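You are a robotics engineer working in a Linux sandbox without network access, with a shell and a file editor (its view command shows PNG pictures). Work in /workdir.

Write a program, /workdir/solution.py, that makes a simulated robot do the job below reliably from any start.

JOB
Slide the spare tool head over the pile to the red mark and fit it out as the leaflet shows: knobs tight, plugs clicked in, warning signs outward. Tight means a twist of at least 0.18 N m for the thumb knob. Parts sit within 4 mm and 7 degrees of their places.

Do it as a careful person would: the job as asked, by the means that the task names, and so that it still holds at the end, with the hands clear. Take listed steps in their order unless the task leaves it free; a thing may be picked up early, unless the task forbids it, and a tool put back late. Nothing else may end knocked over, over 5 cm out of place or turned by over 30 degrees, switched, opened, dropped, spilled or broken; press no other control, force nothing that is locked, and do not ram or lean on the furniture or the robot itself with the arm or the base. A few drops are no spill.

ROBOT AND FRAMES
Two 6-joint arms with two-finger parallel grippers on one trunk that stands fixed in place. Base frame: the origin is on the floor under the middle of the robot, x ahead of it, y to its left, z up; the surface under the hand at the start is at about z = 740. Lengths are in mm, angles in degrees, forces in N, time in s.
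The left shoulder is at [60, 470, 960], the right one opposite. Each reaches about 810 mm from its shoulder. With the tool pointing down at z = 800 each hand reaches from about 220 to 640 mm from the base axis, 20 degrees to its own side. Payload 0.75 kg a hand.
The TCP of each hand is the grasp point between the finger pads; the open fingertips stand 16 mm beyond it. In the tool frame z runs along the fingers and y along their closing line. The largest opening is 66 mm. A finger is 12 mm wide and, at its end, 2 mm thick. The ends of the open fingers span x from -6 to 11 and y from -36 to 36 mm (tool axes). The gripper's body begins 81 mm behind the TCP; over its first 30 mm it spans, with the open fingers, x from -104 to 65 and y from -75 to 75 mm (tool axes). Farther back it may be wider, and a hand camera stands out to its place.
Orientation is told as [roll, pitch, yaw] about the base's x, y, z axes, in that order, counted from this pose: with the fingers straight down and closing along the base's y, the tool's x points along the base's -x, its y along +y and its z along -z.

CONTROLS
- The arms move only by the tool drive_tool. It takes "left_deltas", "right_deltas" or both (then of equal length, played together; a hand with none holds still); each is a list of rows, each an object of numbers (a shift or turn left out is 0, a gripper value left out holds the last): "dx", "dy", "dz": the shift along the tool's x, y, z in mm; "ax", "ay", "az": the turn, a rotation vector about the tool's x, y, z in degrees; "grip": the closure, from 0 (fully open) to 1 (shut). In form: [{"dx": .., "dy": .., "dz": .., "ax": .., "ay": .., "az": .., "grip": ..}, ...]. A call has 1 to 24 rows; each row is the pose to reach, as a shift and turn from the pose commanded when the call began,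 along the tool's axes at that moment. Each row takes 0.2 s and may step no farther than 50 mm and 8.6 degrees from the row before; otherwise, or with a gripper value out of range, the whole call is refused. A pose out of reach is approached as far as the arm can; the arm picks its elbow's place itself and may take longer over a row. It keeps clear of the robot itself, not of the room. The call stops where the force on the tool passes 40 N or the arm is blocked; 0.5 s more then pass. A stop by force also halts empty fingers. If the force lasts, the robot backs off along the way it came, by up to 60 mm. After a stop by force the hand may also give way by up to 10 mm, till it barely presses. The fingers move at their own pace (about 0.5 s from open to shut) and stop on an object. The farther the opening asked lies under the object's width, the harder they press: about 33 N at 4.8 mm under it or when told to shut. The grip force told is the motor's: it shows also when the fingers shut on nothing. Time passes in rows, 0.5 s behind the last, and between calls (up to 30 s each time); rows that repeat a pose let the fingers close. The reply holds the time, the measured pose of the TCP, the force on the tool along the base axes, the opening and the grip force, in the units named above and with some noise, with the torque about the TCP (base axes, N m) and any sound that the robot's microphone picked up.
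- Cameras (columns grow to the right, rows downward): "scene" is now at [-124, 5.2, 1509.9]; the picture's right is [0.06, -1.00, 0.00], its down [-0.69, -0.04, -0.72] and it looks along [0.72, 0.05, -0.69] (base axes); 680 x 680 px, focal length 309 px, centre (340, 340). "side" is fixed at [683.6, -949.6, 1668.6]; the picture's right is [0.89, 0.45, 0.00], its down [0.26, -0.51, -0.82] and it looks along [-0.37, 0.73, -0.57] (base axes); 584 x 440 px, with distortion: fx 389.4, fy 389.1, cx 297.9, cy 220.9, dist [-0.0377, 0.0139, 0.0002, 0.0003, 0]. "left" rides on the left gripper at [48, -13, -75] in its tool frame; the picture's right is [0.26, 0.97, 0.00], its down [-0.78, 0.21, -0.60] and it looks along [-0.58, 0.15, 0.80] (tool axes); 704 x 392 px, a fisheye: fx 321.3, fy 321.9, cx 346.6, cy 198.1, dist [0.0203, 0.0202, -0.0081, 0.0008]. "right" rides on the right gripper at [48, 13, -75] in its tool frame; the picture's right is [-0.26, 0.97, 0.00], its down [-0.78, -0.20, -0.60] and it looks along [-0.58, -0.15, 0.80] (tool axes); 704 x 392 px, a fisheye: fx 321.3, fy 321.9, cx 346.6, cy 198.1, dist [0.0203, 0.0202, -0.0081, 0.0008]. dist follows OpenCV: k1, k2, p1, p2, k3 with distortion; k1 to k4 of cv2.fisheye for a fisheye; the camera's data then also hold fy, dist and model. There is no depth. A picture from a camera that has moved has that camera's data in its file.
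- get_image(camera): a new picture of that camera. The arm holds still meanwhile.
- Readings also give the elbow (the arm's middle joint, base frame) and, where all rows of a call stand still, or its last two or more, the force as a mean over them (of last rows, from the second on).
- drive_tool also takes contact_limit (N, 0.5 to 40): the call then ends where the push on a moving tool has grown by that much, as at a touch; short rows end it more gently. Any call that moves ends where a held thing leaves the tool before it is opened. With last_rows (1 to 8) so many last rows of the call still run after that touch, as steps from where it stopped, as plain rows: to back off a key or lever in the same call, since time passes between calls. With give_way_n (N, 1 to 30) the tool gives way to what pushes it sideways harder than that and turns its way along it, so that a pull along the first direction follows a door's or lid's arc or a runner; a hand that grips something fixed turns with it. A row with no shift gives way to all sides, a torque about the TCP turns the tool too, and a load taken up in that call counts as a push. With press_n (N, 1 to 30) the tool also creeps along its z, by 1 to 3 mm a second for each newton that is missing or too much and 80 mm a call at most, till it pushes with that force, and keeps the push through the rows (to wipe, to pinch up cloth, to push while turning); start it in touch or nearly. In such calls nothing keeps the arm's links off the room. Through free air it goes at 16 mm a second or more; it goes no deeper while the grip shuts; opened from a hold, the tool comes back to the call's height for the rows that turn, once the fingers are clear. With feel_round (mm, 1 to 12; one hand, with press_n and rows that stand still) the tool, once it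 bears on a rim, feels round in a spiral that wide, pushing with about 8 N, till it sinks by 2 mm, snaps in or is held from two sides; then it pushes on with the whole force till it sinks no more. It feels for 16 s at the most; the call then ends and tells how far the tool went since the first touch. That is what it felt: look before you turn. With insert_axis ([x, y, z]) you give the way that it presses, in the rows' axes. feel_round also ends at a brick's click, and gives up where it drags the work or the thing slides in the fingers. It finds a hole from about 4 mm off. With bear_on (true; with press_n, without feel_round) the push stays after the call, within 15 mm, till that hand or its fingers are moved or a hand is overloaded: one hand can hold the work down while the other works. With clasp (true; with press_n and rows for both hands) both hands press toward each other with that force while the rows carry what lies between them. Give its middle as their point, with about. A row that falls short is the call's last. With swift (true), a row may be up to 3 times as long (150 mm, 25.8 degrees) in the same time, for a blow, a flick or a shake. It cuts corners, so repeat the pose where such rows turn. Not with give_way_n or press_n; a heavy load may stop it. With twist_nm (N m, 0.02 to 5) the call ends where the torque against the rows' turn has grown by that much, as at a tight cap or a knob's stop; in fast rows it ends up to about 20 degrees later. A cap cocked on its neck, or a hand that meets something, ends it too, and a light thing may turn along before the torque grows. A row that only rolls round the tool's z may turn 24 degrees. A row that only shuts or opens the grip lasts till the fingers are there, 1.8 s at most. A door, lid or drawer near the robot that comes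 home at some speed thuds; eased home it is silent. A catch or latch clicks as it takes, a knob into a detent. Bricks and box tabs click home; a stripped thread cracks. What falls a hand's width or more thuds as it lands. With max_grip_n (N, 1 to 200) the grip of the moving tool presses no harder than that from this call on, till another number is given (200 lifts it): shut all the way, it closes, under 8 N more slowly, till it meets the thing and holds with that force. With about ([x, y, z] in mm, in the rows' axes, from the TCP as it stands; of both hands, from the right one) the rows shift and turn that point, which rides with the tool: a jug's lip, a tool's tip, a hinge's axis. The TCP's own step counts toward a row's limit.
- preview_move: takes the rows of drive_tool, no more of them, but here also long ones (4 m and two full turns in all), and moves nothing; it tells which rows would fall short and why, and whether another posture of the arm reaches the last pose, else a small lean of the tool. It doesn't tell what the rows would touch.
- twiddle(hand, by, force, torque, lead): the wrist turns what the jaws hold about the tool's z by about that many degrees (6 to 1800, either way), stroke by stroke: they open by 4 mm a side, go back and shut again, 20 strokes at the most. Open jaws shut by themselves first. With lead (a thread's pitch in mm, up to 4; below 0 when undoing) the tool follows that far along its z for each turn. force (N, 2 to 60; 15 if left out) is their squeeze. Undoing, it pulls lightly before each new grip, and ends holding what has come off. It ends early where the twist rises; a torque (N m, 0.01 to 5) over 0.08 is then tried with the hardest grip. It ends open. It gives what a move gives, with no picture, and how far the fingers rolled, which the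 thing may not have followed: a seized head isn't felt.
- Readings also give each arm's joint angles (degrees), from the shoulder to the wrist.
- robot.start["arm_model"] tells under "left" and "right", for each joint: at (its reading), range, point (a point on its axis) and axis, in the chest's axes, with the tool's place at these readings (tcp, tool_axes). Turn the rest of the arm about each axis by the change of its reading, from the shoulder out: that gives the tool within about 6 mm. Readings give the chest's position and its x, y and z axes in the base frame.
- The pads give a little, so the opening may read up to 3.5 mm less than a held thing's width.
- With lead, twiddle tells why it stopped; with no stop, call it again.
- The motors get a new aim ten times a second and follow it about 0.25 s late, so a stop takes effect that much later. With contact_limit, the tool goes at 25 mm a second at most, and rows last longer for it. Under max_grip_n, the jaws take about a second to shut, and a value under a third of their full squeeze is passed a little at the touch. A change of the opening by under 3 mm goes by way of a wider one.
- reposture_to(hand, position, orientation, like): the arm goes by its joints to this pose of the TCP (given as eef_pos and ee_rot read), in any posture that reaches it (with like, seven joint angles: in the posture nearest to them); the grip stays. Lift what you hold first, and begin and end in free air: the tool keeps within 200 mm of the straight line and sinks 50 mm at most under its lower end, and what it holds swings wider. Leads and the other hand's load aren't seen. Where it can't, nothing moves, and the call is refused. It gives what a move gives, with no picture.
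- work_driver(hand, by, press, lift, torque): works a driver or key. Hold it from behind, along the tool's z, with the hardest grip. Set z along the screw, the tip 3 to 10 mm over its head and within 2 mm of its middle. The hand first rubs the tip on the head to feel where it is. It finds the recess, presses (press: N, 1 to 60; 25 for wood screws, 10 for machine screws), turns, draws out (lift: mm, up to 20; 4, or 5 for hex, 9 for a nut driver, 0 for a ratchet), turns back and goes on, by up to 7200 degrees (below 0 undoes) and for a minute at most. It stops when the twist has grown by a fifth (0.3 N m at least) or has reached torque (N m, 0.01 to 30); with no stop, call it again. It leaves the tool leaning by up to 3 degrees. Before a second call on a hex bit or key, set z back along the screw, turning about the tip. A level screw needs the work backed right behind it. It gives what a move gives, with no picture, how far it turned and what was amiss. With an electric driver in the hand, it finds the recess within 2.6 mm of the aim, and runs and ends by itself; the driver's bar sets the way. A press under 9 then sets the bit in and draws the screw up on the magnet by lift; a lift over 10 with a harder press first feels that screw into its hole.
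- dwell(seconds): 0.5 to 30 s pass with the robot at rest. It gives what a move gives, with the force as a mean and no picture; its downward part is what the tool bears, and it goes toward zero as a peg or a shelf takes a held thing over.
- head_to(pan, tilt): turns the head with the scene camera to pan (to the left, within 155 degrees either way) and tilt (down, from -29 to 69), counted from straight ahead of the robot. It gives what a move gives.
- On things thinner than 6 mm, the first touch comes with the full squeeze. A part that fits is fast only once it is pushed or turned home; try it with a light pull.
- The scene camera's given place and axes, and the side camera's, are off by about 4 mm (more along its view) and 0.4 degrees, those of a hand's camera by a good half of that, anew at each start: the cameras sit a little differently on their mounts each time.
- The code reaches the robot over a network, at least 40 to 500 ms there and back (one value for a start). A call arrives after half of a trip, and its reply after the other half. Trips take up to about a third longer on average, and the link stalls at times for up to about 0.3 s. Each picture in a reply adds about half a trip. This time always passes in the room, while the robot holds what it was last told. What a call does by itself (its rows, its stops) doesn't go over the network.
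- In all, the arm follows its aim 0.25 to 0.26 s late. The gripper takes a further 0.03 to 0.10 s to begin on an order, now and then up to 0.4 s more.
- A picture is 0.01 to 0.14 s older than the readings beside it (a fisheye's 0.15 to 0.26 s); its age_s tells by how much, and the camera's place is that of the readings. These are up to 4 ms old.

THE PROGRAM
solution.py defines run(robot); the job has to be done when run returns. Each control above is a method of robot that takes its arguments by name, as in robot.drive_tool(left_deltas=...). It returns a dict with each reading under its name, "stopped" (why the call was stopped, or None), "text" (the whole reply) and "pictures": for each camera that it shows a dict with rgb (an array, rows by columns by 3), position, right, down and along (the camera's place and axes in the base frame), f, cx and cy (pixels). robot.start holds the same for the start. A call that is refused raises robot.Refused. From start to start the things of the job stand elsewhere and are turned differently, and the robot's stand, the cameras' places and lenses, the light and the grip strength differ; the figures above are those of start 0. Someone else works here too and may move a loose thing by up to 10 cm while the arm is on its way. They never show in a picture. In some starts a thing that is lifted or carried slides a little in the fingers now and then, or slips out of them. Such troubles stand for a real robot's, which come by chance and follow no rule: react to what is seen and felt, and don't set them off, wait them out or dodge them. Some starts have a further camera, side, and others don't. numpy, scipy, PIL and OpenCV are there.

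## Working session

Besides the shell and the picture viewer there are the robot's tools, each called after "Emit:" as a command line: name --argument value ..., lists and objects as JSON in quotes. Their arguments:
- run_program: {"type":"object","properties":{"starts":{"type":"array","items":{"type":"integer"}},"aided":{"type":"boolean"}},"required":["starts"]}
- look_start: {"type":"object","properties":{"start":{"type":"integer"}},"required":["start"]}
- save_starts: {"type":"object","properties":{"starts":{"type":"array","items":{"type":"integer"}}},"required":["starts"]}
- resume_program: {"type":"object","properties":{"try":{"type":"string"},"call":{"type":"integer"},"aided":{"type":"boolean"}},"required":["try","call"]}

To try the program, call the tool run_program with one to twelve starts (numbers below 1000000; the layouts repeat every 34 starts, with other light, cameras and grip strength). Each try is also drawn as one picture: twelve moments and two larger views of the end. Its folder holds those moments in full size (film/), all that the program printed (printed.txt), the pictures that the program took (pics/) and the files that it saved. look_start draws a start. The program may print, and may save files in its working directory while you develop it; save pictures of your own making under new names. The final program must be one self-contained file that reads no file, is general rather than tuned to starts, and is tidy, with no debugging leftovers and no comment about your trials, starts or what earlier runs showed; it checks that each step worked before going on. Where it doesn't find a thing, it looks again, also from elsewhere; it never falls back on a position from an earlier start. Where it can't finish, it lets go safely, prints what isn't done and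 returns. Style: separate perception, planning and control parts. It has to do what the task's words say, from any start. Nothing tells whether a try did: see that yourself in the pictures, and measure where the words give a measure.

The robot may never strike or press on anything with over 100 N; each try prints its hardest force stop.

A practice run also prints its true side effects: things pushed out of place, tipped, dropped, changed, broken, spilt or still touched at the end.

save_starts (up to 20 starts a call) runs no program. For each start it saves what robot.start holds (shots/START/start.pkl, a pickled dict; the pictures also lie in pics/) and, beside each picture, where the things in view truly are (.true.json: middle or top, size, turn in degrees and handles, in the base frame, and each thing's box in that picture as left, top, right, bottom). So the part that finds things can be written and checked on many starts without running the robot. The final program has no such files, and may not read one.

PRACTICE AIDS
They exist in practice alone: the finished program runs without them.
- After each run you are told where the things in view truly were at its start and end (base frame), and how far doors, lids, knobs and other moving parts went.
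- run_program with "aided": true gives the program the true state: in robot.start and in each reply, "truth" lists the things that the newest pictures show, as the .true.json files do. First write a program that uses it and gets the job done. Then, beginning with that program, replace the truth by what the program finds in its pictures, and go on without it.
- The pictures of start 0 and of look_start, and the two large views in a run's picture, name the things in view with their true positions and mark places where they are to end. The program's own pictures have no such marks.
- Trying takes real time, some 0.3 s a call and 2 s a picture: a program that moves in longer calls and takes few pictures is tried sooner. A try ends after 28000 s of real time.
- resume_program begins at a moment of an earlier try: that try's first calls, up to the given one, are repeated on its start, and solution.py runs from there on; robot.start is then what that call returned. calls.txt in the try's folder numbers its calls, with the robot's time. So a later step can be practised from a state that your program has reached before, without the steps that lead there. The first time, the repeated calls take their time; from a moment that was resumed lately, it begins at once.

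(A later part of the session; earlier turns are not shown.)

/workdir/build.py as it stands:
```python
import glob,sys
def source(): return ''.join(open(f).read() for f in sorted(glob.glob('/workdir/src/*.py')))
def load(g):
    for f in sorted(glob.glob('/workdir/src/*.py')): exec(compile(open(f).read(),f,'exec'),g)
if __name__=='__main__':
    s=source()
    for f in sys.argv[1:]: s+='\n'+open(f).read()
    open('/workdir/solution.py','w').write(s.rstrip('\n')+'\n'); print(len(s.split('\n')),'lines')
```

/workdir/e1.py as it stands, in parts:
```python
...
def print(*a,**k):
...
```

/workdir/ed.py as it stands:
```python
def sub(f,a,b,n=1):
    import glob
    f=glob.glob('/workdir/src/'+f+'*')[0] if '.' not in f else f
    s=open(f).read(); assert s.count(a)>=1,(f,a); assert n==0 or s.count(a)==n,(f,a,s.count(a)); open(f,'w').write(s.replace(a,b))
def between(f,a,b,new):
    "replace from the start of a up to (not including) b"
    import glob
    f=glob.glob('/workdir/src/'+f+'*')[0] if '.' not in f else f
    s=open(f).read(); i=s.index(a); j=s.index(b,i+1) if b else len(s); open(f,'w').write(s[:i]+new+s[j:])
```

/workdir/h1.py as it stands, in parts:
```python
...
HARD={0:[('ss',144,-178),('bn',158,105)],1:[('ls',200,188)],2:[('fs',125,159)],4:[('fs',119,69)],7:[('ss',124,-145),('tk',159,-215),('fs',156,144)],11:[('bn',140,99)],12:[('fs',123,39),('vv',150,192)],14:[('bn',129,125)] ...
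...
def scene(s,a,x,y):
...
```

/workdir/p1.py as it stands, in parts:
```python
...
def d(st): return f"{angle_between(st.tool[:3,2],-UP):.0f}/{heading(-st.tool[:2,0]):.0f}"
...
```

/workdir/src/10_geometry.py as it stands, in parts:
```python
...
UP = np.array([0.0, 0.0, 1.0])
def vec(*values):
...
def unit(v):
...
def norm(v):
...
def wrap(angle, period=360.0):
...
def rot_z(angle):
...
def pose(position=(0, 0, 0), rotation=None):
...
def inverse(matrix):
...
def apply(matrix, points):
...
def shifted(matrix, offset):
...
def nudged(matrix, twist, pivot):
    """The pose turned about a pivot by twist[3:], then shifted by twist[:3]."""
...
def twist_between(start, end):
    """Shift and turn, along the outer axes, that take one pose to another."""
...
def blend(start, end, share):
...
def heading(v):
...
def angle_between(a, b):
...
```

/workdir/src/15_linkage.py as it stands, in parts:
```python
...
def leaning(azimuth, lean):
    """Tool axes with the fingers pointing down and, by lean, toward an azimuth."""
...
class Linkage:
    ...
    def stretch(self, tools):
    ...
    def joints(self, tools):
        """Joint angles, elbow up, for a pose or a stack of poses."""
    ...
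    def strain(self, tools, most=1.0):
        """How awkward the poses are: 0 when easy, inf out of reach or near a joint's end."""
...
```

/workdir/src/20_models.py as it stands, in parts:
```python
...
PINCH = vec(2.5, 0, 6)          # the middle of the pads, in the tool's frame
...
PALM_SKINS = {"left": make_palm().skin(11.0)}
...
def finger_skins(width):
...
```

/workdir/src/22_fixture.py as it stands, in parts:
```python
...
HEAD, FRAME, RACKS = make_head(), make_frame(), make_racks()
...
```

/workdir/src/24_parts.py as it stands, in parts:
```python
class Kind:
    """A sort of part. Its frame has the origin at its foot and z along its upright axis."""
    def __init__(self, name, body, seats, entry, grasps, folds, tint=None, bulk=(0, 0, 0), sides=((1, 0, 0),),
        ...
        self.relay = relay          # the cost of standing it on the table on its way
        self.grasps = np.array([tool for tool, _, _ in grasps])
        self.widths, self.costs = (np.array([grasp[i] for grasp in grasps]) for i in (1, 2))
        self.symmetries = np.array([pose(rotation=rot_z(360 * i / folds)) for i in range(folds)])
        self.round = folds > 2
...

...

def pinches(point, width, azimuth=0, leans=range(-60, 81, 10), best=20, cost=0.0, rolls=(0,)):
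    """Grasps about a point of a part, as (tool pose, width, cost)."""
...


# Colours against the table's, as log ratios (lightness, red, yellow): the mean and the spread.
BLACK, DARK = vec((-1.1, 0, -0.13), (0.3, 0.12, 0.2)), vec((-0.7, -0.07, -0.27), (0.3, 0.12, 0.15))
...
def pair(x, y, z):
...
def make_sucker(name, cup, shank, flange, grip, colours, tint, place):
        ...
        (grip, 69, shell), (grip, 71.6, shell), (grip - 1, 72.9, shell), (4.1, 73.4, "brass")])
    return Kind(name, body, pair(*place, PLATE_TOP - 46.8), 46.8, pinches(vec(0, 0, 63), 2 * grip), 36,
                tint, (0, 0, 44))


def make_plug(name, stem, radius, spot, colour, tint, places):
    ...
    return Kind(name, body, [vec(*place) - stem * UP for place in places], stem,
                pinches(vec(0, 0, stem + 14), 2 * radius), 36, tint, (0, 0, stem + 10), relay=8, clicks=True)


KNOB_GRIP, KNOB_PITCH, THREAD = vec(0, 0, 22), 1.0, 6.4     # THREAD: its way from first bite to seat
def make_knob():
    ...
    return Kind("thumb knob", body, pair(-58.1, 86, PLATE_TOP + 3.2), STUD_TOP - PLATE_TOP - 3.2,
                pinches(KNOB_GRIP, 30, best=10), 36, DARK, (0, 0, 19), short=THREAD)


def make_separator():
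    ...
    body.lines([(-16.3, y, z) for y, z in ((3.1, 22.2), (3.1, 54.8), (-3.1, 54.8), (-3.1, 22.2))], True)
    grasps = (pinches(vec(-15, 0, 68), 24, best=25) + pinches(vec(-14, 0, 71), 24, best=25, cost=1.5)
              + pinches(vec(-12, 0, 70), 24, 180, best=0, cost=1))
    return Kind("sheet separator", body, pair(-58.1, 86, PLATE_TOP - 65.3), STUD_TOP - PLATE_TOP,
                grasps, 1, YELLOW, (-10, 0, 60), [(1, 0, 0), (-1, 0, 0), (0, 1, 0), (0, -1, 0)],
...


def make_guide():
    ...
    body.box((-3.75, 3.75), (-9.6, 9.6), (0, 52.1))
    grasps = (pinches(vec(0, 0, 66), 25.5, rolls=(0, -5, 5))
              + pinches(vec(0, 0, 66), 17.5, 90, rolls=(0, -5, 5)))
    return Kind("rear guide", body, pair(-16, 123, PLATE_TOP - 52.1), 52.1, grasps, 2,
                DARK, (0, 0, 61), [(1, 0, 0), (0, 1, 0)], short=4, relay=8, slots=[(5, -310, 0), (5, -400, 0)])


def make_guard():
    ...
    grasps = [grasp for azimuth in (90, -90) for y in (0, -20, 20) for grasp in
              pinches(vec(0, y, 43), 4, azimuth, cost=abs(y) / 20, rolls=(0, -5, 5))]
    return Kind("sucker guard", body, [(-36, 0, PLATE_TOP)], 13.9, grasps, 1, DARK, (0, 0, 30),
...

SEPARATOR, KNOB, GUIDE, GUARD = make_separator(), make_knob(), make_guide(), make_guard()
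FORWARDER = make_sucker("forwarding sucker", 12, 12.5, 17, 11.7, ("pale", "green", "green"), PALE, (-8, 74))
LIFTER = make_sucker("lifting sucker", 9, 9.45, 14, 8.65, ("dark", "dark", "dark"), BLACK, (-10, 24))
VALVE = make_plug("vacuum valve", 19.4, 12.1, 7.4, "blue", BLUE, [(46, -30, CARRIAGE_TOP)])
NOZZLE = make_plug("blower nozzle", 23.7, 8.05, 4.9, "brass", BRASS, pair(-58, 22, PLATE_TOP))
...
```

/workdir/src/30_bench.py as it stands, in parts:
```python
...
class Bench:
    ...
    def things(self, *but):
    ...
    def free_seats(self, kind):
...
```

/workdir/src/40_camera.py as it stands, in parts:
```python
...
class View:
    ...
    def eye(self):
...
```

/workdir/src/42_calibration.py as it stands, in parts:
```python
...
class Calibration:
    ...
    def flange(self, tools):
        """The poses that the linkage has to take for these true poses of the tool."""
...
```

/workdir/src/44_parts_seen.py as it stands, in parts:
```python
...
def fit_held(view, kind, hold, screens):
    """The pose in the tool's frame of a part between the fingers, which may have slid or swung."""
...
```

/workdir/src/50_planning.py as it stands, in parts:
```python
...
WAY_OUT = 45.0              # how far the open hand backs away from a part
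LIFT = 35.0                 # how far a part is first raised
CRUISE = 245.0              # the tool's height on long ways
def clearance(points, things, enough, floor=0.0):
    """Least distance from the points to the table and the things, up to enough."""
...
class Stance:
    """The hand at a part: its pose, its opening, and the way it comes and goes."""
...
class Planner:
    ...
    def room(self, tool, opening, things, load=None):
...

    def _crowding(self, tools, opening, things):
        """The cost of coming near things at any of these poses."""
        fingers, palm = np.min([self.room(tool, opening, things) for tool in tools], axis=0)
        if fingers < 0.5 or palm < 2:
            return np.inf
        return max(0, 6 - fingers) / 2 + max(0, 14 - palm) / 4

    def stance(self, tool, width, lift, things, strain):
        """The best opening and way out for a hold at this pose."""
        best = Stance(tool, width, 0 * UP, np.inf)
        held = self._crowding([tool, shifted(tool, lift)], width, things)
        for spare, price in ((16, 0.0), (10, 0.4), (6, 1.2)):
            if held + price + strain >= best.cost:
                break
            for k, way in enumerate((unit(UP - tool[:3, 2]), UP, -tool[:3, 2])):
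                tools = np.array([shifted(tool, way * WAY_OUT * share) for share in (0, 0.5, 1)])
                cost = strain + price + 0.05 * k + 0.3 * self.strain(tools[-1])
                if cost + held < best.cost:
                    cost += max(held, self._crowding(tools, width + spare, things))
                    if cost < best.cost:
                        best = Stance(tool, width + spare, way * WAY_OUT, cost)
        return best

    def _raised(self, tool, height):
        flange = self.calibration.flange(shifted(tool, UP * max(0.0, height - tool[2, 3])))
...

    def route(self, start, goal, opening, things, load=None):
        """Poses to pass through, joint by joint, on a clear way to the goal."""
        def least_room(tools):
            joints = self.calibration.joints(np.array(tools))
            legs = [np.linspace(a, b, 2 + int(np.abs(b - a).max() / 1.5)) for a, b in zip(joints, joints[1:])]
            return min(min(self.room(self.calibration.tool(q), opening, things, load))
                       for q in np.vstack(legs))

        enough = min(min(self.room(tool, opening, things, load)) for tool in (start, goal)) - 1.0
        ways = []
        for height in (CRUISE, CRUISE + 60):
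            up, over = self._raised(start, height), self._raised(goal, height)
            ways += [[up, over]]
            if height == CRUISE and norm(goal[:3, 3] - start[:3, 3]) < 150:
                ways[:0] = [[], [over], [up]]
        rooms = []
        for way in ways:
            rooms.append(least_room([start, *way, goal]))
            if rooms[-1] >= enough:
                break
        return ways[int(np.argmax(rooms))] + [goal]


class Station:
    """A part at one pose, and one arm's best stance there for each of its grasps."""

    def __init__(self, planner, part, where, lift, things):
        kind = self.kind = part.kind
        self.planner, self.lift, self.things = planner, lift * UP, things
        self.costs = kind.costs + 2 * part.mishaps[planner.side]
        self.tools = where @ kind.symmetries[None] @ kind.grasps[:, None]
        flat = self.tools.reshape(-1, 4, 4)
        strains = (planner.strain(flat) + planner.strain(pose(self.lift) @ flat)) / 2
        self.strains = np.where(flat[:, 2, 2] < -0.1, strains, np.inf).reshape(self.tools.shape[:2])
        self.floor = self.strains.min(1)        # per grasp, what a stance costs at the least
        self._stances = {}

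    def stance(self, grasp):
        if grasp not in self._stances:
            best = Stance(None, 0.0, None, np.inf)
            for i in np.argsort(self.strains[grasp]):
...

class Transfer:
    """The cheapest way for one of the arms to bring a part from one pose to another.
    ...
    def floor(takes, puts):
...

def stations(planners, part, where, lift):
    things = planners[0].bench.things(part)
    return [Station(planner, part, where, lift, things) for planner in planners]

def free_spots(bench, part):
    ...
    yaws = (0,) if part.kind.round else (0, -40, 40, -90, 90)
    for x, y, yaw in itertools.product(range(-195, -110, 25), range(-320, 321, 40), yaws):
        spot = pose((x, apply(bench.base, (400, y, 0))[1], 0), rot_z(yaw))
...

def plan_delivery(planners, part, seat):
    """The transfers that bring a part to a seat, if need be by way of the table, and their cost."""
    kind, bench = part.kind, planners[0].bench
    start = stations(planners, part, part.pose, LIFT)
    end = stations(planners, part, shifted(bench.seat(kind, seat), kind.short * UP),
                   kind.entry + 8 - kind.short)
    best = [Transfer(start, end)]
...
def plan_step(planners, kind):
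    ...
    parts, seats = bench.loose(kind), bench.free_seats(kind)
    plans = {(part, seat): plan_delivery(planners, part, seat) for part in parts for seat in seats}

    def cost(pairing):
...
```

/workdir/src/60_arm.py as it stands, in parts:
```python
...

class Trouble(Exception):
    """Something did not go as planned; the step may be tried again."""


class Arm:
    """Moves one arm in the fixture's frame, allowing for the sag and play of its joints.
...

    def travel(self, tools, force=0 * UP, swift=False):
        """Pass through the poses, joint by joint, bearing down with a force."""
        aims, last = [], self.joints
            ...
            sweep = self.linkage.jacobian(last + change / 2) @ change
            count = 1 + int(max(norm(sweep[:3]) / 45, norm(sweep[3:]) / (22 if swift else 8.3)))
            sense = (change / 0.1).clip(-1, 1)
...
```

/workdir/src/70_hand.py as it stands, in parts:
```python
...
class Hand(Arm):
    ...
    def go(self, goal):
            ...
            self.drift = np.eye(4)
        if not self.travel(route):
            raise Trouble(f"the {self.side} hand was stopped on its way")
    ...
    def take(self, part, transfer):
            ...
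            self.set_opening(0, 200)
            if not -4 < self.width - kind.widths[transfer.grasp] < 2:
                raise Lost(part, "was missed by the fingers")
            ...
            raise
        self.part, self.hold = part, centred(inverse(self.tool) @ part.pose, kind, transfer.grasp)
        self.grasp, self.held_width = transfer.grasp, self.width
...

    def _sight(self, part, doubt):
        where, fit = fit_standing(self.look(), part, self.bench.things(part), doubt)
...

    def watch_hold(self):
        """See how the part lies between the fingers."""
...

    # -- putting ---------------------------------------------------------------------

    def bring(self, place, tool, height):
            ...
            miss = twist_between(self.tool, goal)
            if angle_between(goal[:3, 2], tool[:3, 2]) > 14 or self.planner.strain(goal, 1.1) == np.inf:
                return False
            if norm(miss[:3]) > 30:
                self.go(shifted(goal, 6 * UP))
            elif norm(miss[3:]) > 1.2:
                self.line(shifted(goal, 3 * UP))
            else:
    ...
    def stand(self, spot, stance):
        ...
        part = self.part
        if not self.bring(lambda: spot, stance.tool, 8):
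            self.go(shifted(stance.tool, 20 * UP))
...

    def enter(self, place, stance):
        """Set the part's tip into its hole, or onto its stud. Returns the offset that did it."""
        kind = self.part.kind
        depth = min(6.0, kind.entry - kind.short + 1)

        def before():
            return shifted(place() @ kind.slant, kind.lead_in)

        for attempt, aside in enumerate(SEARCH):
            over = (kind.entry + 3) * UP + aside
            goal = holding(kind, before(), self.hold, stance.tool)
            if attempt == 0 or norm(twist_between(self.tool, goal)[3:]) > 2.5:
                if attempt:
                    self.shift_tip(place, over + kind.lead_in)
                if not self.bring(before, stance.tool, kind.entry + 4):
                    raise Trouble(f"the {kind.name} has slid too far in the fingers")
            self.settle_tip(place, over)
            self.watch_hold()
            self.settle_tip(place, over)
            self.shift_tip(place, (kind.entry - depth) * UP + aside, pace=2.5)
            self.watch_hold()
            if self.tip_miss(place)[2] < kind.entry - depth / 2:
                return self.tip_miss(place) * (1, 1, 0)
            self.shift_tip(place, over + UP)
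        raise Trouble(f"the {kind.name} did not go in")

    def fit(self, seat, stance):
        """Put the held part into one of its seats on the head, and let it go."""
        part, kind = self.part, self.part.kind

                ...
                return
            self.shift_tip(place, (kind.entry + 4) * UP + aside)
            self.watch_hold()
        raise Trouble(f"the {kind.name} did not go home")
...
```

```bash
cd /workdir && cat > h2.py <<'E'
from h1 import *
def sites(k):
    "(point, closing axis or None, width)"
    if k is SEPARATOR: return [(vec(x,0,z),vec(0,1,0),23.7,'A') for x,z in((-14,66),(-6,67),(5,67),(-14.6,58))]+[(vec(-2.6,y,66.5),vec(1,0,0),27.1,'B') for y in(-7,0,7)]
    top={FORWARDER:69.5,LIFTER:69.5,VALVE:38,NOZZLE:42.5,KNOB:23.5}[k]
    return [(vec(0,0,top-d),None,k.widths[0],'') for d in(0,5)]
def best_grasps(B,P,p,spare=7,stretch=603):
    pl=min(P,key=lambda q:norm(p.middle-q.calibration.shoulder)); th=B.things(p); az=heading(p.middle-pl.calibration.shoulder); res=[]
    A=np.array([leaning(az+a,l)@rot_z(s) for l in range(0,71,4) for a in (range(-90,91,10) if l else [0]) for s in range(-180,180,10)])
    for pt,c,w,tag in sites(p.kind):
        y=A[:,:,1]@p.pose[:3,:3]; tilt=np.degrees(np.arcsin(abs(y[:,2])) if c is None else np.arccos(abs(y@c).clip(0,1)))
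        for tx,tz in((2.8,11.5),(0,11.5),(5.5,11.5),(2.8,6)):
            T=np.tile(np.eye(4),(len(A),1,1)); T[:,:3,:3]=A; T[:,:3,3]=apply(p.pose,pt)-A@vec(tx,0,tz)
            F=pl.calibration.flange(T); J=pl.linkage.joints(F)
            ok=(tilt<=30)&(pl.linkage.stretch(F)<stretch)&(J[:,1]<69)&(abs(J[:,5])<170)&(abs(J[:,3])<120)&(J[:,4]>10)
            for i in np.flatnonzero(ok): res.append((T[i],tilt[i],w,tag,pt,tx,tz))
    out={}
    strip=[(FRAME,np.eye(4))]
    for T,tilt,w,tag,pt,tx,tz in res:
        key=int(np.ceil((tilt-2)/10)*10); cur=out.get(key,(-25,))[0]
        op=w/np.cos(np.radians(tilt))+spare
        if clearance(apply(T,finger_skins(op)[::3]),strip,12)<=cur: continue
        if clearance(apply(T,PALM_SKINS[pl.side][::3]),strip+[B.leaflet],12)<=cur: continue
        f,m=pl.room(T,op,th); c=min(f,m)
        if c>cur: out[key]=(c,f,m,angle_between(T[:3,2],-UP),wrap(heading(T[:3,2])-az),tag,pt,tx,tz)
    return out
if __name__=='__main__':
  for s in map(int,sys.argv[1:]):
    for a,x,y in HARD[s]:
        B,P,org,p=scene(s,a,x,y); o=best_grasps(B,P,p)
        print(s,a,' | '.join(f"t{k}: f{v[1]:.0f} p{v[2]:.0f} l{v[3]:.0f} a{v[4]:.0f} {v[5]}{v[6][0]:.0f},{v[6][2]:.0f}" if len(v)>1 else '' for k,v in sorted(o.items())),flush=True)
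E
(timeout 560 python h2.py 0 1 2 4 11 16 > h2a.txt &  timeout 560 python h2.py 7 12 14 17 19 > h2b.txt; wait); cat h2a.txt h2b.txt
```

```text
0 ss t10: f-2 p2 l48 a30 A-14,66 | t20: f-1 p0 l44 a10 A-14,66 | t30: f1 p9 l32 a0 B-3,66
0 bn t0: f12 p12 l12 a20 0,42 | t10: f12 p13 l12 a-30 0,42 | t20: f12 p15 l16 a-50 0,42 | t30: f12 p14 l28 a-60 0,42
1 ls t0: f12 p12 l56 a-20 0,70 | t10: f12 p14 l48 a0 0,70 | t20: f12 p14 l52 a-10 0,70 | t30: f12 p15 l48 a-10 0,70
2 fs t0: f3 p20 l12 a30 0,70 | t10: f10 p20 l12 a-40 0,70 | t20: f12 p20 l20 a-60 0,70 | t30: f12 p20 l24 a-60 0,70
4 fs t0: f-2 p-2 l52 a-10 0,70 | t10: f-2 p-1 l48 a0 0,64 | t20: f-2 p-2 l44 a0 0,70 | t30: f-2 p-3 l44 a-10 0,70
11 bn t0: f-4 p-6 l48 a-10 0,42 | t10: f-3 p-3 l44 a-10 0,42 | t20: f-3 p-3 l44 a0 0,42 | t30: f-3 p-3 l48 a10 0,42
16 ss t10: f12 p20 l8 a10 B-3,66 | t20: f12 p20 l16 a-10 B-3,66 | t30: f12 p20 l32 a0 B-3,66
7 ss t10: f-1 p-1 l48 a40 B-3,66 | t20: f-1 p-0 l36 a-30 A-6,67 | t30: f-1 p4 l32 a30 B-3,66
7 tk t0: f3 p3 l60 a30 0,24 | t10: f5 p3 l60 a30 0,24 | t20: f6 p9 l56 a40 0,24 | t30: f9 p12 l40 a30 0,24
7 fs t0: f-1 p6 l32 a20 0,64 | t10: f6 p6 l32 a0 0,70 | t20: f10 p11 l32 a-10 0,70 | t30: f10 p14 l36 a-20 0,70
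12 fs t0: f-2 p-2 l56 a0 0,70 | t10: f-2 p-2 l56 a-10 0,64 | t20: f-2 p-3 l48 a-10 0,70 | t30: f-2 p-2 l52 a-10 0,70
12 vv t0: f10 p9 l56 a-30 0,38 | t10: f12 p13 l56 a-30 0,38 | t20: f12 p20 l44 a-30 0,38 | t30: f12 p20 l44 a-30 0,38
14 bn t0: f4 p5 l4 a10 0,38 | t10: f7 p7 l12 a-70 0,38 | t20: f11 p13 l20 a-80 0,42 | t30: f12 p12 l24 a-80 0,42
17 ss t10: f12 p20 l4 a-20 A-14,66 | t20: f12 p20 l4 a-20 A-14,66 | t30: f12 p20 l4 a-30 A-14,66
19 ss t10: f12 p17 l24 a90 A-15,58 | t20: f12 p20 l28 a90 A-14,66 | t30: f12 p20 l16 a70 A-14,66
```

```bash
cd /workdir
python - <<'E'
from ed import *
# ---- grasps
sub('24','''        self.grasps = np.array([tool for tool, _, _ in grasps])
        self.widths, self.costs = (np.array([grasp[i] for grasp in grasps]) for i in (1, 2))
''','''        self.grasps, self.sites, self.widths, self.costs = map(np.array, zip(*grasps))
''')
between('24','def pinches(','# Colours against','''def pinches(site, width, azimuth=0, leans=range(-60, 91, 10), best=20, back=0.0, cost=0.0):
    """Grasps of a site on a part, as (tool pose, site, width, cost). back draws the hand back along its fingers."""
    grasps = []
    for lean in leans:
        axes = leaning(azimuth, lean)
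        price = cost + back / 4 + abs(lean - best) / 40 + max(0, lean - 45) / 15 + (lean < 0)
        grasps.append((pose(site - axes @ (PINCH + back * UP), axes), site, width, price))
    return grasps


def top_pinches(height, top, width, **options):
    """Grasps of a part's top end: a deep one, and for want of room some with the fingertips alone."""
    return [grasp for z, back, cost in ((height, 0, 0), (height, 5, 0), (top - 4, 3.5, 1), (top - 3, 5.5, 2))
            for grasp in pinches(z * UP, width, back=back, cost=cost, **options)]


''')
sub('24','pinches(vec(0, 0, 63), 2 * grip), 36,','top_pinches(63, 72.5, 2 * grip), 36,')
sub('24','pinches(vec(0, 0, stem + 14), 2 * radius), 36,','top_pinches(stem + 14, top - 1, 2 * radius), 36,')
sub('24','pinches(KNOB_GRIP, 30, best=10), 36,','top_pinches(KNOB_GRIP[2], 26.5, 30, best=10), 36,')
between('24','    grasps = (pinches(vec(-15, 0, 68)','    return Kind("sheet sep','''    grasps = pinches(vec(-15, 0, 68), 24, best=25) + pinches(vec(-12, 0, 70), 24, 180, best=0, cost=1)
    for x, azimuth in itertools.product((-14, -4, 5), (0, 180)):
        grasps += pinches(vec(x, 0, 66.5), 24, azimuth, back=4.5, cost=1.5 + (x + 14) / 20)
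    for (y, back), azimuth in itertools.product(((0, 0), (0, 4.5), (-7, 4.5), (7, 4.5)), (90, -90)):
        grasps += pinches(vec(-2.6, y, 67), 27, azimuth, back=back, cost=1.5 + abs(y) / 7)
''')
between('24','    grasps = (pinches(vec(0, 0, 66)','    return Kind("rear guide"','''    grasps = top_pinches(66, 72, 25.5) + top_pinches(66, 72, 17.5, azimuth=90)
''')
sub('24','cost=abs(y) / 20, rolls=(0, -5, 5))]','cost=abs(y) / 20)]')
# ---- stances
between('50','    def stance(self, tool, width','    def _raised','''    def stance(self, tool, width, lift, things, strain):
        """The best opening and way out for a hold at this pose, where the part takes up some width."""
        best = Stance(tool, width, 0 * UP, np.inf)
        held = self._crowding([tool, shifted(tool, lift)], width, things)
        for spare, price in ((16, 0.0), (10, 0.4), (6, 1.2)):
            if held + price + strain >= best.cost:
                break
            for k, way in enumerate((unit(UP - tool[:3, 2]), UP, -tool[:3, 2])):
                tools = np.array([shifted(tool, way * WAY_OUT * share) for share in (0, 0.5, 1)])
                cost = strain + price + 0.05 * k + 0.3 * self.strain(tools[-1])
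                if cost + held < best.cost:
                    cost += max(held, self._crowding(tools, width + spare, things))
                    if cost < best.cost:
                        best = Stance(tool, width + spare, way * WAY_OUT, cost)
        return best

''')
between('50','    def _crowding','    def stance(self, tool','''    def _crowding(self, tools, opening, things):
        """The cost of coming near things at any of these poses."""
        cost = 0.0
        for tool in tools:
            fingers, palm = self.room(tool, opening, things)
            if fingers < 0.5 or palm < 2:
                return np.inf
            cost = max(cost, max(0, 6 - fingers) / 2 + max(0, 14 - palm) / 4 + max(0, 6 - palm) / 2)
        return cost

''')
between('50','    def route(','class Transfer:','''    def route(self, start, goal, opening, things, load=None):
        """Poses to pass through, joint by joint, on a clear way to the goal. A load is carried low."""
        def room(tool):
            sag = min(12.0, 0.15 * min(norm(tool[:3, 3] - end[:3, 3]) for end in (start, goal)))
            return min(self.room(shifted(tool, -sag * UP), opening, things, load))

        def least_room(way):
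            joints = self.calibration.joints(np.array([start, *way, goal]))
            legs = [np.linspace(a, b, 2 + int(np.abs(b - a).max() / 1.5)) for a, b in zip(joints, joints[1:])]
            return min(room(self.calibration.tool(q)) for q in np.vstack(legs))

        def between(a, b, share):
            first, last = self.calibration.joints(np.array([a, b]))
            return self.calibration.tool(first + share * (last - first))

        ways, low = [], max(start[2, 3], goal[2, 3])
        if norm(goal[:3, 3] - start[:3, 3]) < 150:
            ways += [[], [self._raised(goal, max(low, CRUISE))], [self._raised(start, max(low, CRUISE))]][:1 if load is not None else 3]
        for height in [low, low + 25, low + 50, low + 80] * (load is not None) + [CRUISE, CRUISE + 60]:
            up, over = self._raised(start, height), self._raised(goal, height)
            ways += [[between(up, over, share), over] for share in ((0,) if load is None else (0.6, 0.3, 0))]
        enough, rooms = min(room(start), room(goal)) - 1.0, []
        for way in ways:
            rooms.append(least_room(way))
            if rooms[-1] >= enough:
                break
        if max(rooms) < min(enough, 0.0) - 1.0:
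            raise Trouble(f"the {self.side} hand has no clear way")
        return ways[int(np.argmax(rooms))] + [goal]


def askew_grasps(kind):
    """Each grasp also with the pads askew to the part, which gives way as they shut; and by how much."""
    skews = list(itertools.product((0, -10, 10, -20, 20), (0,) if kind.round else (0, -12, 12)))
    tools = [[nudged(tool, np.r_[0, 0, 0, tilt * unit(np.cross(tool[:3, 1], UP)) + twist * UP], site)
              for tilt, twist in skews] for tool, site in zip(kind.grasps, kind.sites)]
    return np.array(tools), np.hypot(*np.transpose(skews))


class Station:
    """A part at one pose, and one arm's best stance there for each of its grasps."""

    def __init__(self, planner, part, where, lift, things, askew=False):
        kind = self.kind = part.kind
        self.planner, self.lift, self.things = planner, lift * UP, things
        self.costs = kind.costs + 2 * part.mishaps[planner.side]
        grasps, skews = askew_grasps(kind) if askew else (kind.grasps[:, None], np.zeros(1))
        self.tools = (where @ kind.symmetries @ grasps[:, :, None]).reshape(len(grasps), -1, 4, 4)
        self.skews = np.repeat(skews, len(kind.symmetries))
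        flat = self.tools.reshape(-1, 4, 4)
        strains = (planner.strain(flat) + planner.strain(pose(self.lift) @ flat)) / 2
        self.strains = np.where(flat[:, 2, 2] < 0.1, strains, np.inf).reshape(len(grasps), -1) + self.skews / 7
        self.floor = self.strains.min(1)        # per grasp, what a stance costs at the least
        self._stances = {}

    def stance(self, grasp):
        if grasp not in self._stances:
            best = Stance(None, 0.0, None, np.inf)
            for i in np.argsort(self.strains[grasp]):
                if self.strains[grasp, i] >= best.cost:
                    break
                width = self.kind.widths[grasp] + 0.22 * self.skews[i]
                stance = self.planner.stance(self.tools[grasp, i], width, self.lift, self.things, self.strains[grasp, i])
                best = min(best, stance, key=lambda s: s.cost)
            self._stances[grasp], self.floor[grasp] = best, best.cost
        return self._stances[grasp]


''')
sub('50','''            ways += [[], [self._raised(goal, max(low, CRUISE))], [self._raised(start, max(low, CRUISE))]][:1 if load is not None else 3]
''','''            ways += [[]] + [[self._raised(end, CRUISE)] for end in (goal, start) if load is None]
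''')
sub('50','''def stations(planners, part, where, lift):
    things = planners[0].bench.things(part)
    return [Station(planner, part, where, lift, things) for planner in planners]''','''def stations(planners, part, where, lift, askew=False):
    things = planners[0].bench.things(part)
    return [Station(planner, part, where, lift, things, askew) for planner in planners]''')
sub('50','''def plan_delivery(planners, part, seat):
    """The transfers that bring a part to a seat, if need be by way of the table, and their cost."""
    kind, bench = part.kind, planners[0].bench
    start = stations(planners, part, part.pose, LIFT)
''','''def plan_delivery(planners, part, start, seat):
    """The transfers that bring a part from its stations to a seat, if need be by way of the table, and their cost."""
    kind, bench = part.kind, planners[0].bench
''')
sub('50','''    plans = {(part, seat): plan_delivery(planners, part, seat) for part in parts for seat in seats}
''','''    starts = {part: stations(planners, part, part.pose, LIFT, askew=True) for part in parts}
    plans = {(part, seat): plan_delivery(planners, part, starts[part], seat) for part in parts for seat in seats}
''')
sub('50','for x, y, yaw in itertools.product(range(-195, -110, 25),','for x, y, yaw in itertools.product(range(-120, -200, -25),')
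# Trouble is needed by the planner too
s=open('src/60_arm.py').read()
t='''class Trouble(Exception):
    """Something did not go as planned; the step may be tried again."""


'''
sub('60',t,'')
print(open('src/00_head.py').read())
open('src/00_head.py','a').write('\n\n'+t.rstrip('\n')+'\n')
# ---- hand
sub('60','''    def travel(self, tools, force=0 * UP, swift=False):
        """Pass through the poses, joint by joint, bearing down with a force."""''','''    def travel(self, tools, force=0 * UP, swift=False, pace=45.0):
        """Pass through the poses, joint by joint, bearing down with a force."""''')
sub('60','norm(sweep[:3]) / 45,','norm(sweep[:3]) / pace,')
sub('70','if not self.travel(route):','if not self.travel(route, pace=25 if self.part else 45):')
sub('70','if not -4 < self.width - kind.widths[transfer.grasp] < 2:','if abs(self.width - kind.widths[transfer.grasp]) > 4:')
between('70','        self.part, self.hold = part, centred','    def _sight(','''        before = inverse(self.tool) @ part.pose
        self.part, self.hold = part, centred(before, kind, transfer.grasp)
        self.grasp, self.held_width = transfer.grasp, self.width
        self.glide(LIFT * UP)
        turned = norm(twist_between(before, self.hold)[3:]) > 5
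        self.watch_hold(*[before, blend(before, self.hold, 0.5)] * turned)

''')
between('70','    def watch_hold(','    # -- putting','''    def watch_hold(self, *guesses):
        """See how the part lies between the fingers."""
        view, things = self.look(), self.bench.things(self.part)
        hold, fit = max((fit_held(view, self.part.kind, guess, things) for guess in (self.hold, *guesses)),
                        key=lambda pair: pair[1].support)
        if fit.support > SEEN:
            self.hold = hold
        self._follow()

''')
sub('70','''            if angle_between(goal[:3, 2], tool[:3, 2]) > 14 or self.planner.strain(goal, 1.1) == np.inf:
                return False
            if norm(miss[:3]) > 30:
                self.go(shifted(goal, 6 * UP))
            elif norm(miss[3:]) > 1.2:
                self.line(shifted(goal, 3 * UP))''','''            if (angle_between(goal[:3, 2], tool[:3, 2]) > 25 or self.planner.strain(goal, 1.1) == np.inf
                    or min(self.planner.room(goal, self.width, self.bench.things(self.part))) < 1):
                return False
            if norm(miss[:3]) > 30:
                self.go(goal)
            elif norm(miss[3:]) > 1.2:
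                self.line(goal)''')
between('70','    def enter(','    def fit(','''    def enter(self, place, stance):
        """Set the part's tip into its hole, or onto its stud. Returns the offset that did it.

        The hold is judged from higher up, where the tip does not merge with the hole's wall.
        """
        kind = self.part.kind
        depth, high = min(5.0, kind.entry - kind.short + 1), kind.entry + 11

        def before():
            return shifted(place() @ kind.slant, kind.lead_in)

        for attempt, aside in enumerate(SEARCH):
            if attempt:
                self.shift_tip(place, high * UP + kind.lead_in + aside)
                self.watch_hold()
            if not self.bring(before, stance.tool, high):
                raise Trouble(f"the {kind.name} has slid too far in the fingers")
            over = (kind.entry + 3) * UP + aside
            self.settle_tip(place, over)
            self.look()
            self.settle_tip(place, over)
            self.shift_tip(place, (kind.entry - depth) * UP + aside, pace=2.5)
            self.watch_hold()
            if self.tip_miss(place)[2] < kind.entry - depth / 2:
                return self.tip_miss(place) * (1, 1, 0)
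            self.shift_tip(place, over + UP)
        raise Trouble(f"the {kind.name} did not go in")

''')
sub('70','''            self.shift_tip(place, (kind.entry + 4) * UP + aside)
            self.watch_hold()''','''            self.shift_tip(place, (kind.entry + 11) * UP + aside)
            self.watch_hold()''')
sub('70','if not self.bring(lambda: spot, stance.tool, 8):','if not self.bring(lambda: spot, stance.tool, 12):')
sub('50','kind.entry + 8 - kind.short)','kind.entry + 11 - kind.short)')
E
cat > p2.py <<'E'
from h1 import *
def dd(t,p):
    sk=norm(twist_between(t.take.tool, min((p.pose@S@p.kind.grasps[t.grasp] for S in p.kind.symmetries),key=lambda T:norm(twist_between(T,t.take.tool)[3:])))[3:]) if p else 0
    return f"{t.side[0]}{t.cost:.0f}(g{t.grasp//16},{d(t.take)}s{sk:.0f}o{t.take.opening-t.kindw:.0f}>{d(t.put)})"
if __name__=='__main__':
 for s in map(int,sys.argv[1:]):
  for a,x,y in HARD[s]:
    B,P,org,p=scene(s,a,x,y); t0=time.time(); st=stations(P,p,p.pose,LIFT,True); out=[]
    for n in B.free_seats(p.kind):
        ts,c=plan_delivery(P,p,st,n)
        if c==np.inf: out.append('FAIL'); continue
        for t in ts: t.kindw=p.kind.widths[t.grasp]
        pl=P[ts[0].side=='right']; t=ts[0]; th=B.things(p); hold=centred(inverse(t.take.tool)@p.pose,p.kind,t.grasp)
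        try:
            w=pl.route(shifted(t.take.tool,LIFT*UP),shifted(t.put.tool,(p.kind.entry+11 if len(ts)==1 else 12)*UP),t.kindw,th,apply(hold,p.kind.skin)); r='z'+'/'.join(f'{T[2,3]:.0f}' for T in w)
        except Trouble: r='NOROUTE'
        out.append('+'.join(dd(t,p if i==0 else None) for i,t in enumerate(ts))+f' room{np.round(pl.room(t.take.tool,t.take.opening,th))} '+r)
    print(s,a,f'{time.time()-t0:.0f}s',' | '.join(out),flush=True)
E
python build.py; (timeout 560 python p2.py 0 1 2 4 11 16 > h2a.txt 2>&1 &  timeout 560 python p2.py 7 12 14 17 19 > h2b.txt 2>&1; wait); cat h2a.txt h2b.txt
```

```text
"""Slide the spare tool head to the red mark and fit it out as its leaflet shows.

Lengths are in mm and angles in degrees. Poses are 4 x 4 matrices. The file has
five parts: geometry, models, perception, planning and control; run() is last.
"""
import copy
import itertools
import time

import cv2
import numpy as np
from scipy.spatial import ConvexHull
from scipy.spatial.transform import Rotation


2382 lines
0 ss 3s FAIL | FAIL
0 bn 20s l11(g2,31/-61s10o18>30/-50) room[7. 5.] z240/242/162 | l10(g1,20/23s20o20>0/-20) room[12.  6.] z210/210/160
1 ls 4s l10(g2,51/-13s10o18>50/-50) room[12. 10.] z267/268/188 | l9(g2,51/-13s10o18>50/-30) room[12. 10.] z231/238/188
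2 fs 12s l6(g0,20/20s20o20>0/-60)+r0(g0,20/60s0o16>20/40) room[ 8. 20.] z245/245/81 | l8(g2,22/13s20o20>10/-40) room[ 5. 20.] z214/214/189
4 fs 3s FAIL | FAIL
11 bn 3s FAIL | FAIL
16 ss 12s r4(g11,0/66s0o16>0/-90) room[ 9. 20.] NOROUTE | r8(g10,10/-114s0o16>10/90) room[ 8. 20.] z228/228/148
7 ss 4s FAIL | FAIL
7 tk 16s r11(g1,53/98s20o14>50/-30) room[ 4. 11.] z245/245/163 | r11(g1,53/98s20o14>50/30) room[ 4. 11.] z213/213/163
7 fs 7s l10(g0,36/11s20o20>30/-60)+r0(g0,20/50s0o16>20/40) room[5. 4.] z245/245/81 | l10(g1,36/11s20o20>30/-40) room[3. 7.] z210/210/185
12 fs 3s FAIL | FAIL
12 vv 4s l13(g3,50/-45s0o6>50/-30) room[6. 7.] z220/220/170
14 bn 21s l11(g1,10/-3s10o18>0/-50) room[3. 7.] z305/305/160 | l10(g1,10/-3s10o18>0/-20) room[3. 7.] z305/305/160
17 ss 3s r4(g10,20/23s0o16>20/90) room[12. 20.] NOROUTE | r5(g10,30/23s0o16>30/90) room[12. 20.] z304/305/148
19 ss 14s r7(g0,26/142s23o21>20/-0) room[ 7. 20.] NOROUTE | r7(g0,26/142s23o21>20/-0) room[ 7. 20.] NOROUTE
```

```bash
cd /workdir && wc -l src/* && cat p2.py && cat h1.py
```

```text
    18 src/00_head.py
   252 src/10_geometry.py
    76 src/15_linkage.py
    51 src/20_models.py
    71 src/22_fixture.py
   141 src/24_parts.py
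    79 src/30_bench.py
   222 src/40_camera.py
   137 src/42_calibration.py
    68 src/44_parts_seen.py
   136 src/46_search.py
   351 src/50_planning.py
   198 src/60_arm.py
   329 src/70_hand.py
   252 src/80_job.py
  2381 total
from h1 import *
def dd(t,p):
    sk=norm(twist_between(t.take.tool, min((p.pose@S@p.kind.grasps[t.grasp] for S in p.kind.symmetries),key=lambda T:norm(twist_between(T,t.take.tool)[3:])))[3:]) if p else 0
    return f"{t.side[0]}{t.cost:.0f}(g{t.grasp//16},{d(t.take)}s{sk:.0f}o{t.take.opening-t.kindw:.0f}>{d(t.put)})"
if __name__=='__main__':
 for s in map(int,sys.argv[1:]):
  for a,x,y in HARD[s]:
    B,P,org,p=scene(s,a,x,y); t0=time.time(); st=stations(P,p,p.pose,LIFT,True); out=[]
    for n in B.free_seats(p.kind):
        ts,c=plan_delivery(P,p,st,n)
        if c==np.inf: out.append('FAIL'); continue
        for t in ts: t.kindw=p.kind.widths[t.grasp]
        pl=P[ts[0].side=='right']; t=ts[0]; th=B.things(p); hold=centred(inverse(t.take.tool)@p.pose,p.kind,t.grasp)
        try:
            w=pl.route(shifted(t.take.tool,LIFT*UP),shifted(t.put.tool,(p.kind.entry+11 if len(ts)==1 else 12)*UP),t.kindw,th,apply(hold,p.kind.skin)); r='z'+'/'.join(f'{T[2,3]:.0f}' for T in w)
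        except Trouble: r='NOROUTE'
        out.append('+'.join(dd(t,p if i==0 else None) for i,t in enumerate(ts))+f' room{np.round(pl.room(t.take.tool,t.take.opening,th))} '+r)
    print(s,a,f'{time.time()-t0:.0f}s',' | '.join(out),flush=True)
from p1 import *
from scipy.optimize import minimize
HARD={0:[('ss',144,-178),('bn',158,105)],1:[('ls',200,188)],2:[('fs',125,159)],4:[('fs',119,69)],7:[('ss',124,-145),('tk',159,-215),('fs',156,144)],11:[('bn',140,99)],12:[('fs',123,39),('vv',150,192)],14:[('bn',129,125)],16:[('ss',13,-234)],17:[('ss',159,-310)],19:[('ss',122,-196)]}
LF=pickle.load(open('/workdir/leaflets.pkl','rb'))
def true_leaflet(s,org): return LF.get(s,pose((195,-100,0),rot_z(-3)))
def scene(s,a,x,y):
    B,P,org=setup(s); B.head=pose((0,-40,0)); B.leaflet=LEAFLET,true_leaflet(s,org)
    p=min((p for p in B.parts if ab[p.kind.name]==a),key=lambda p:norm(p.pose[:2,3]-(x,y)))
    for step in STEPS:
        if p.kind in step: break
        for k in step:
            for q in B.loose(k): n=B.free_seats(k)[0]; q.pose=B.seat(k,n); q.seat=n
    return B,P,org,p
if __name__=='__main__':
  for s,L in HARD.items():
    for a,x,y in L:
        B,P,org,p=scene(s,a,x,y)
        print(s,a,org[:2],p.pose[:3,3],'yaw',round(heading(p.pose[:3,0])),'D',[round(norm((p.middle-q.calibration.shoulder)[:2])) for q in P],'az',[round(heading(p.middle-q.calibration.shoulder)) for q in P],'leaflet',B.leaflet[1][:2,3],round(heading(B.leaflet[1][:3,0])))
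```

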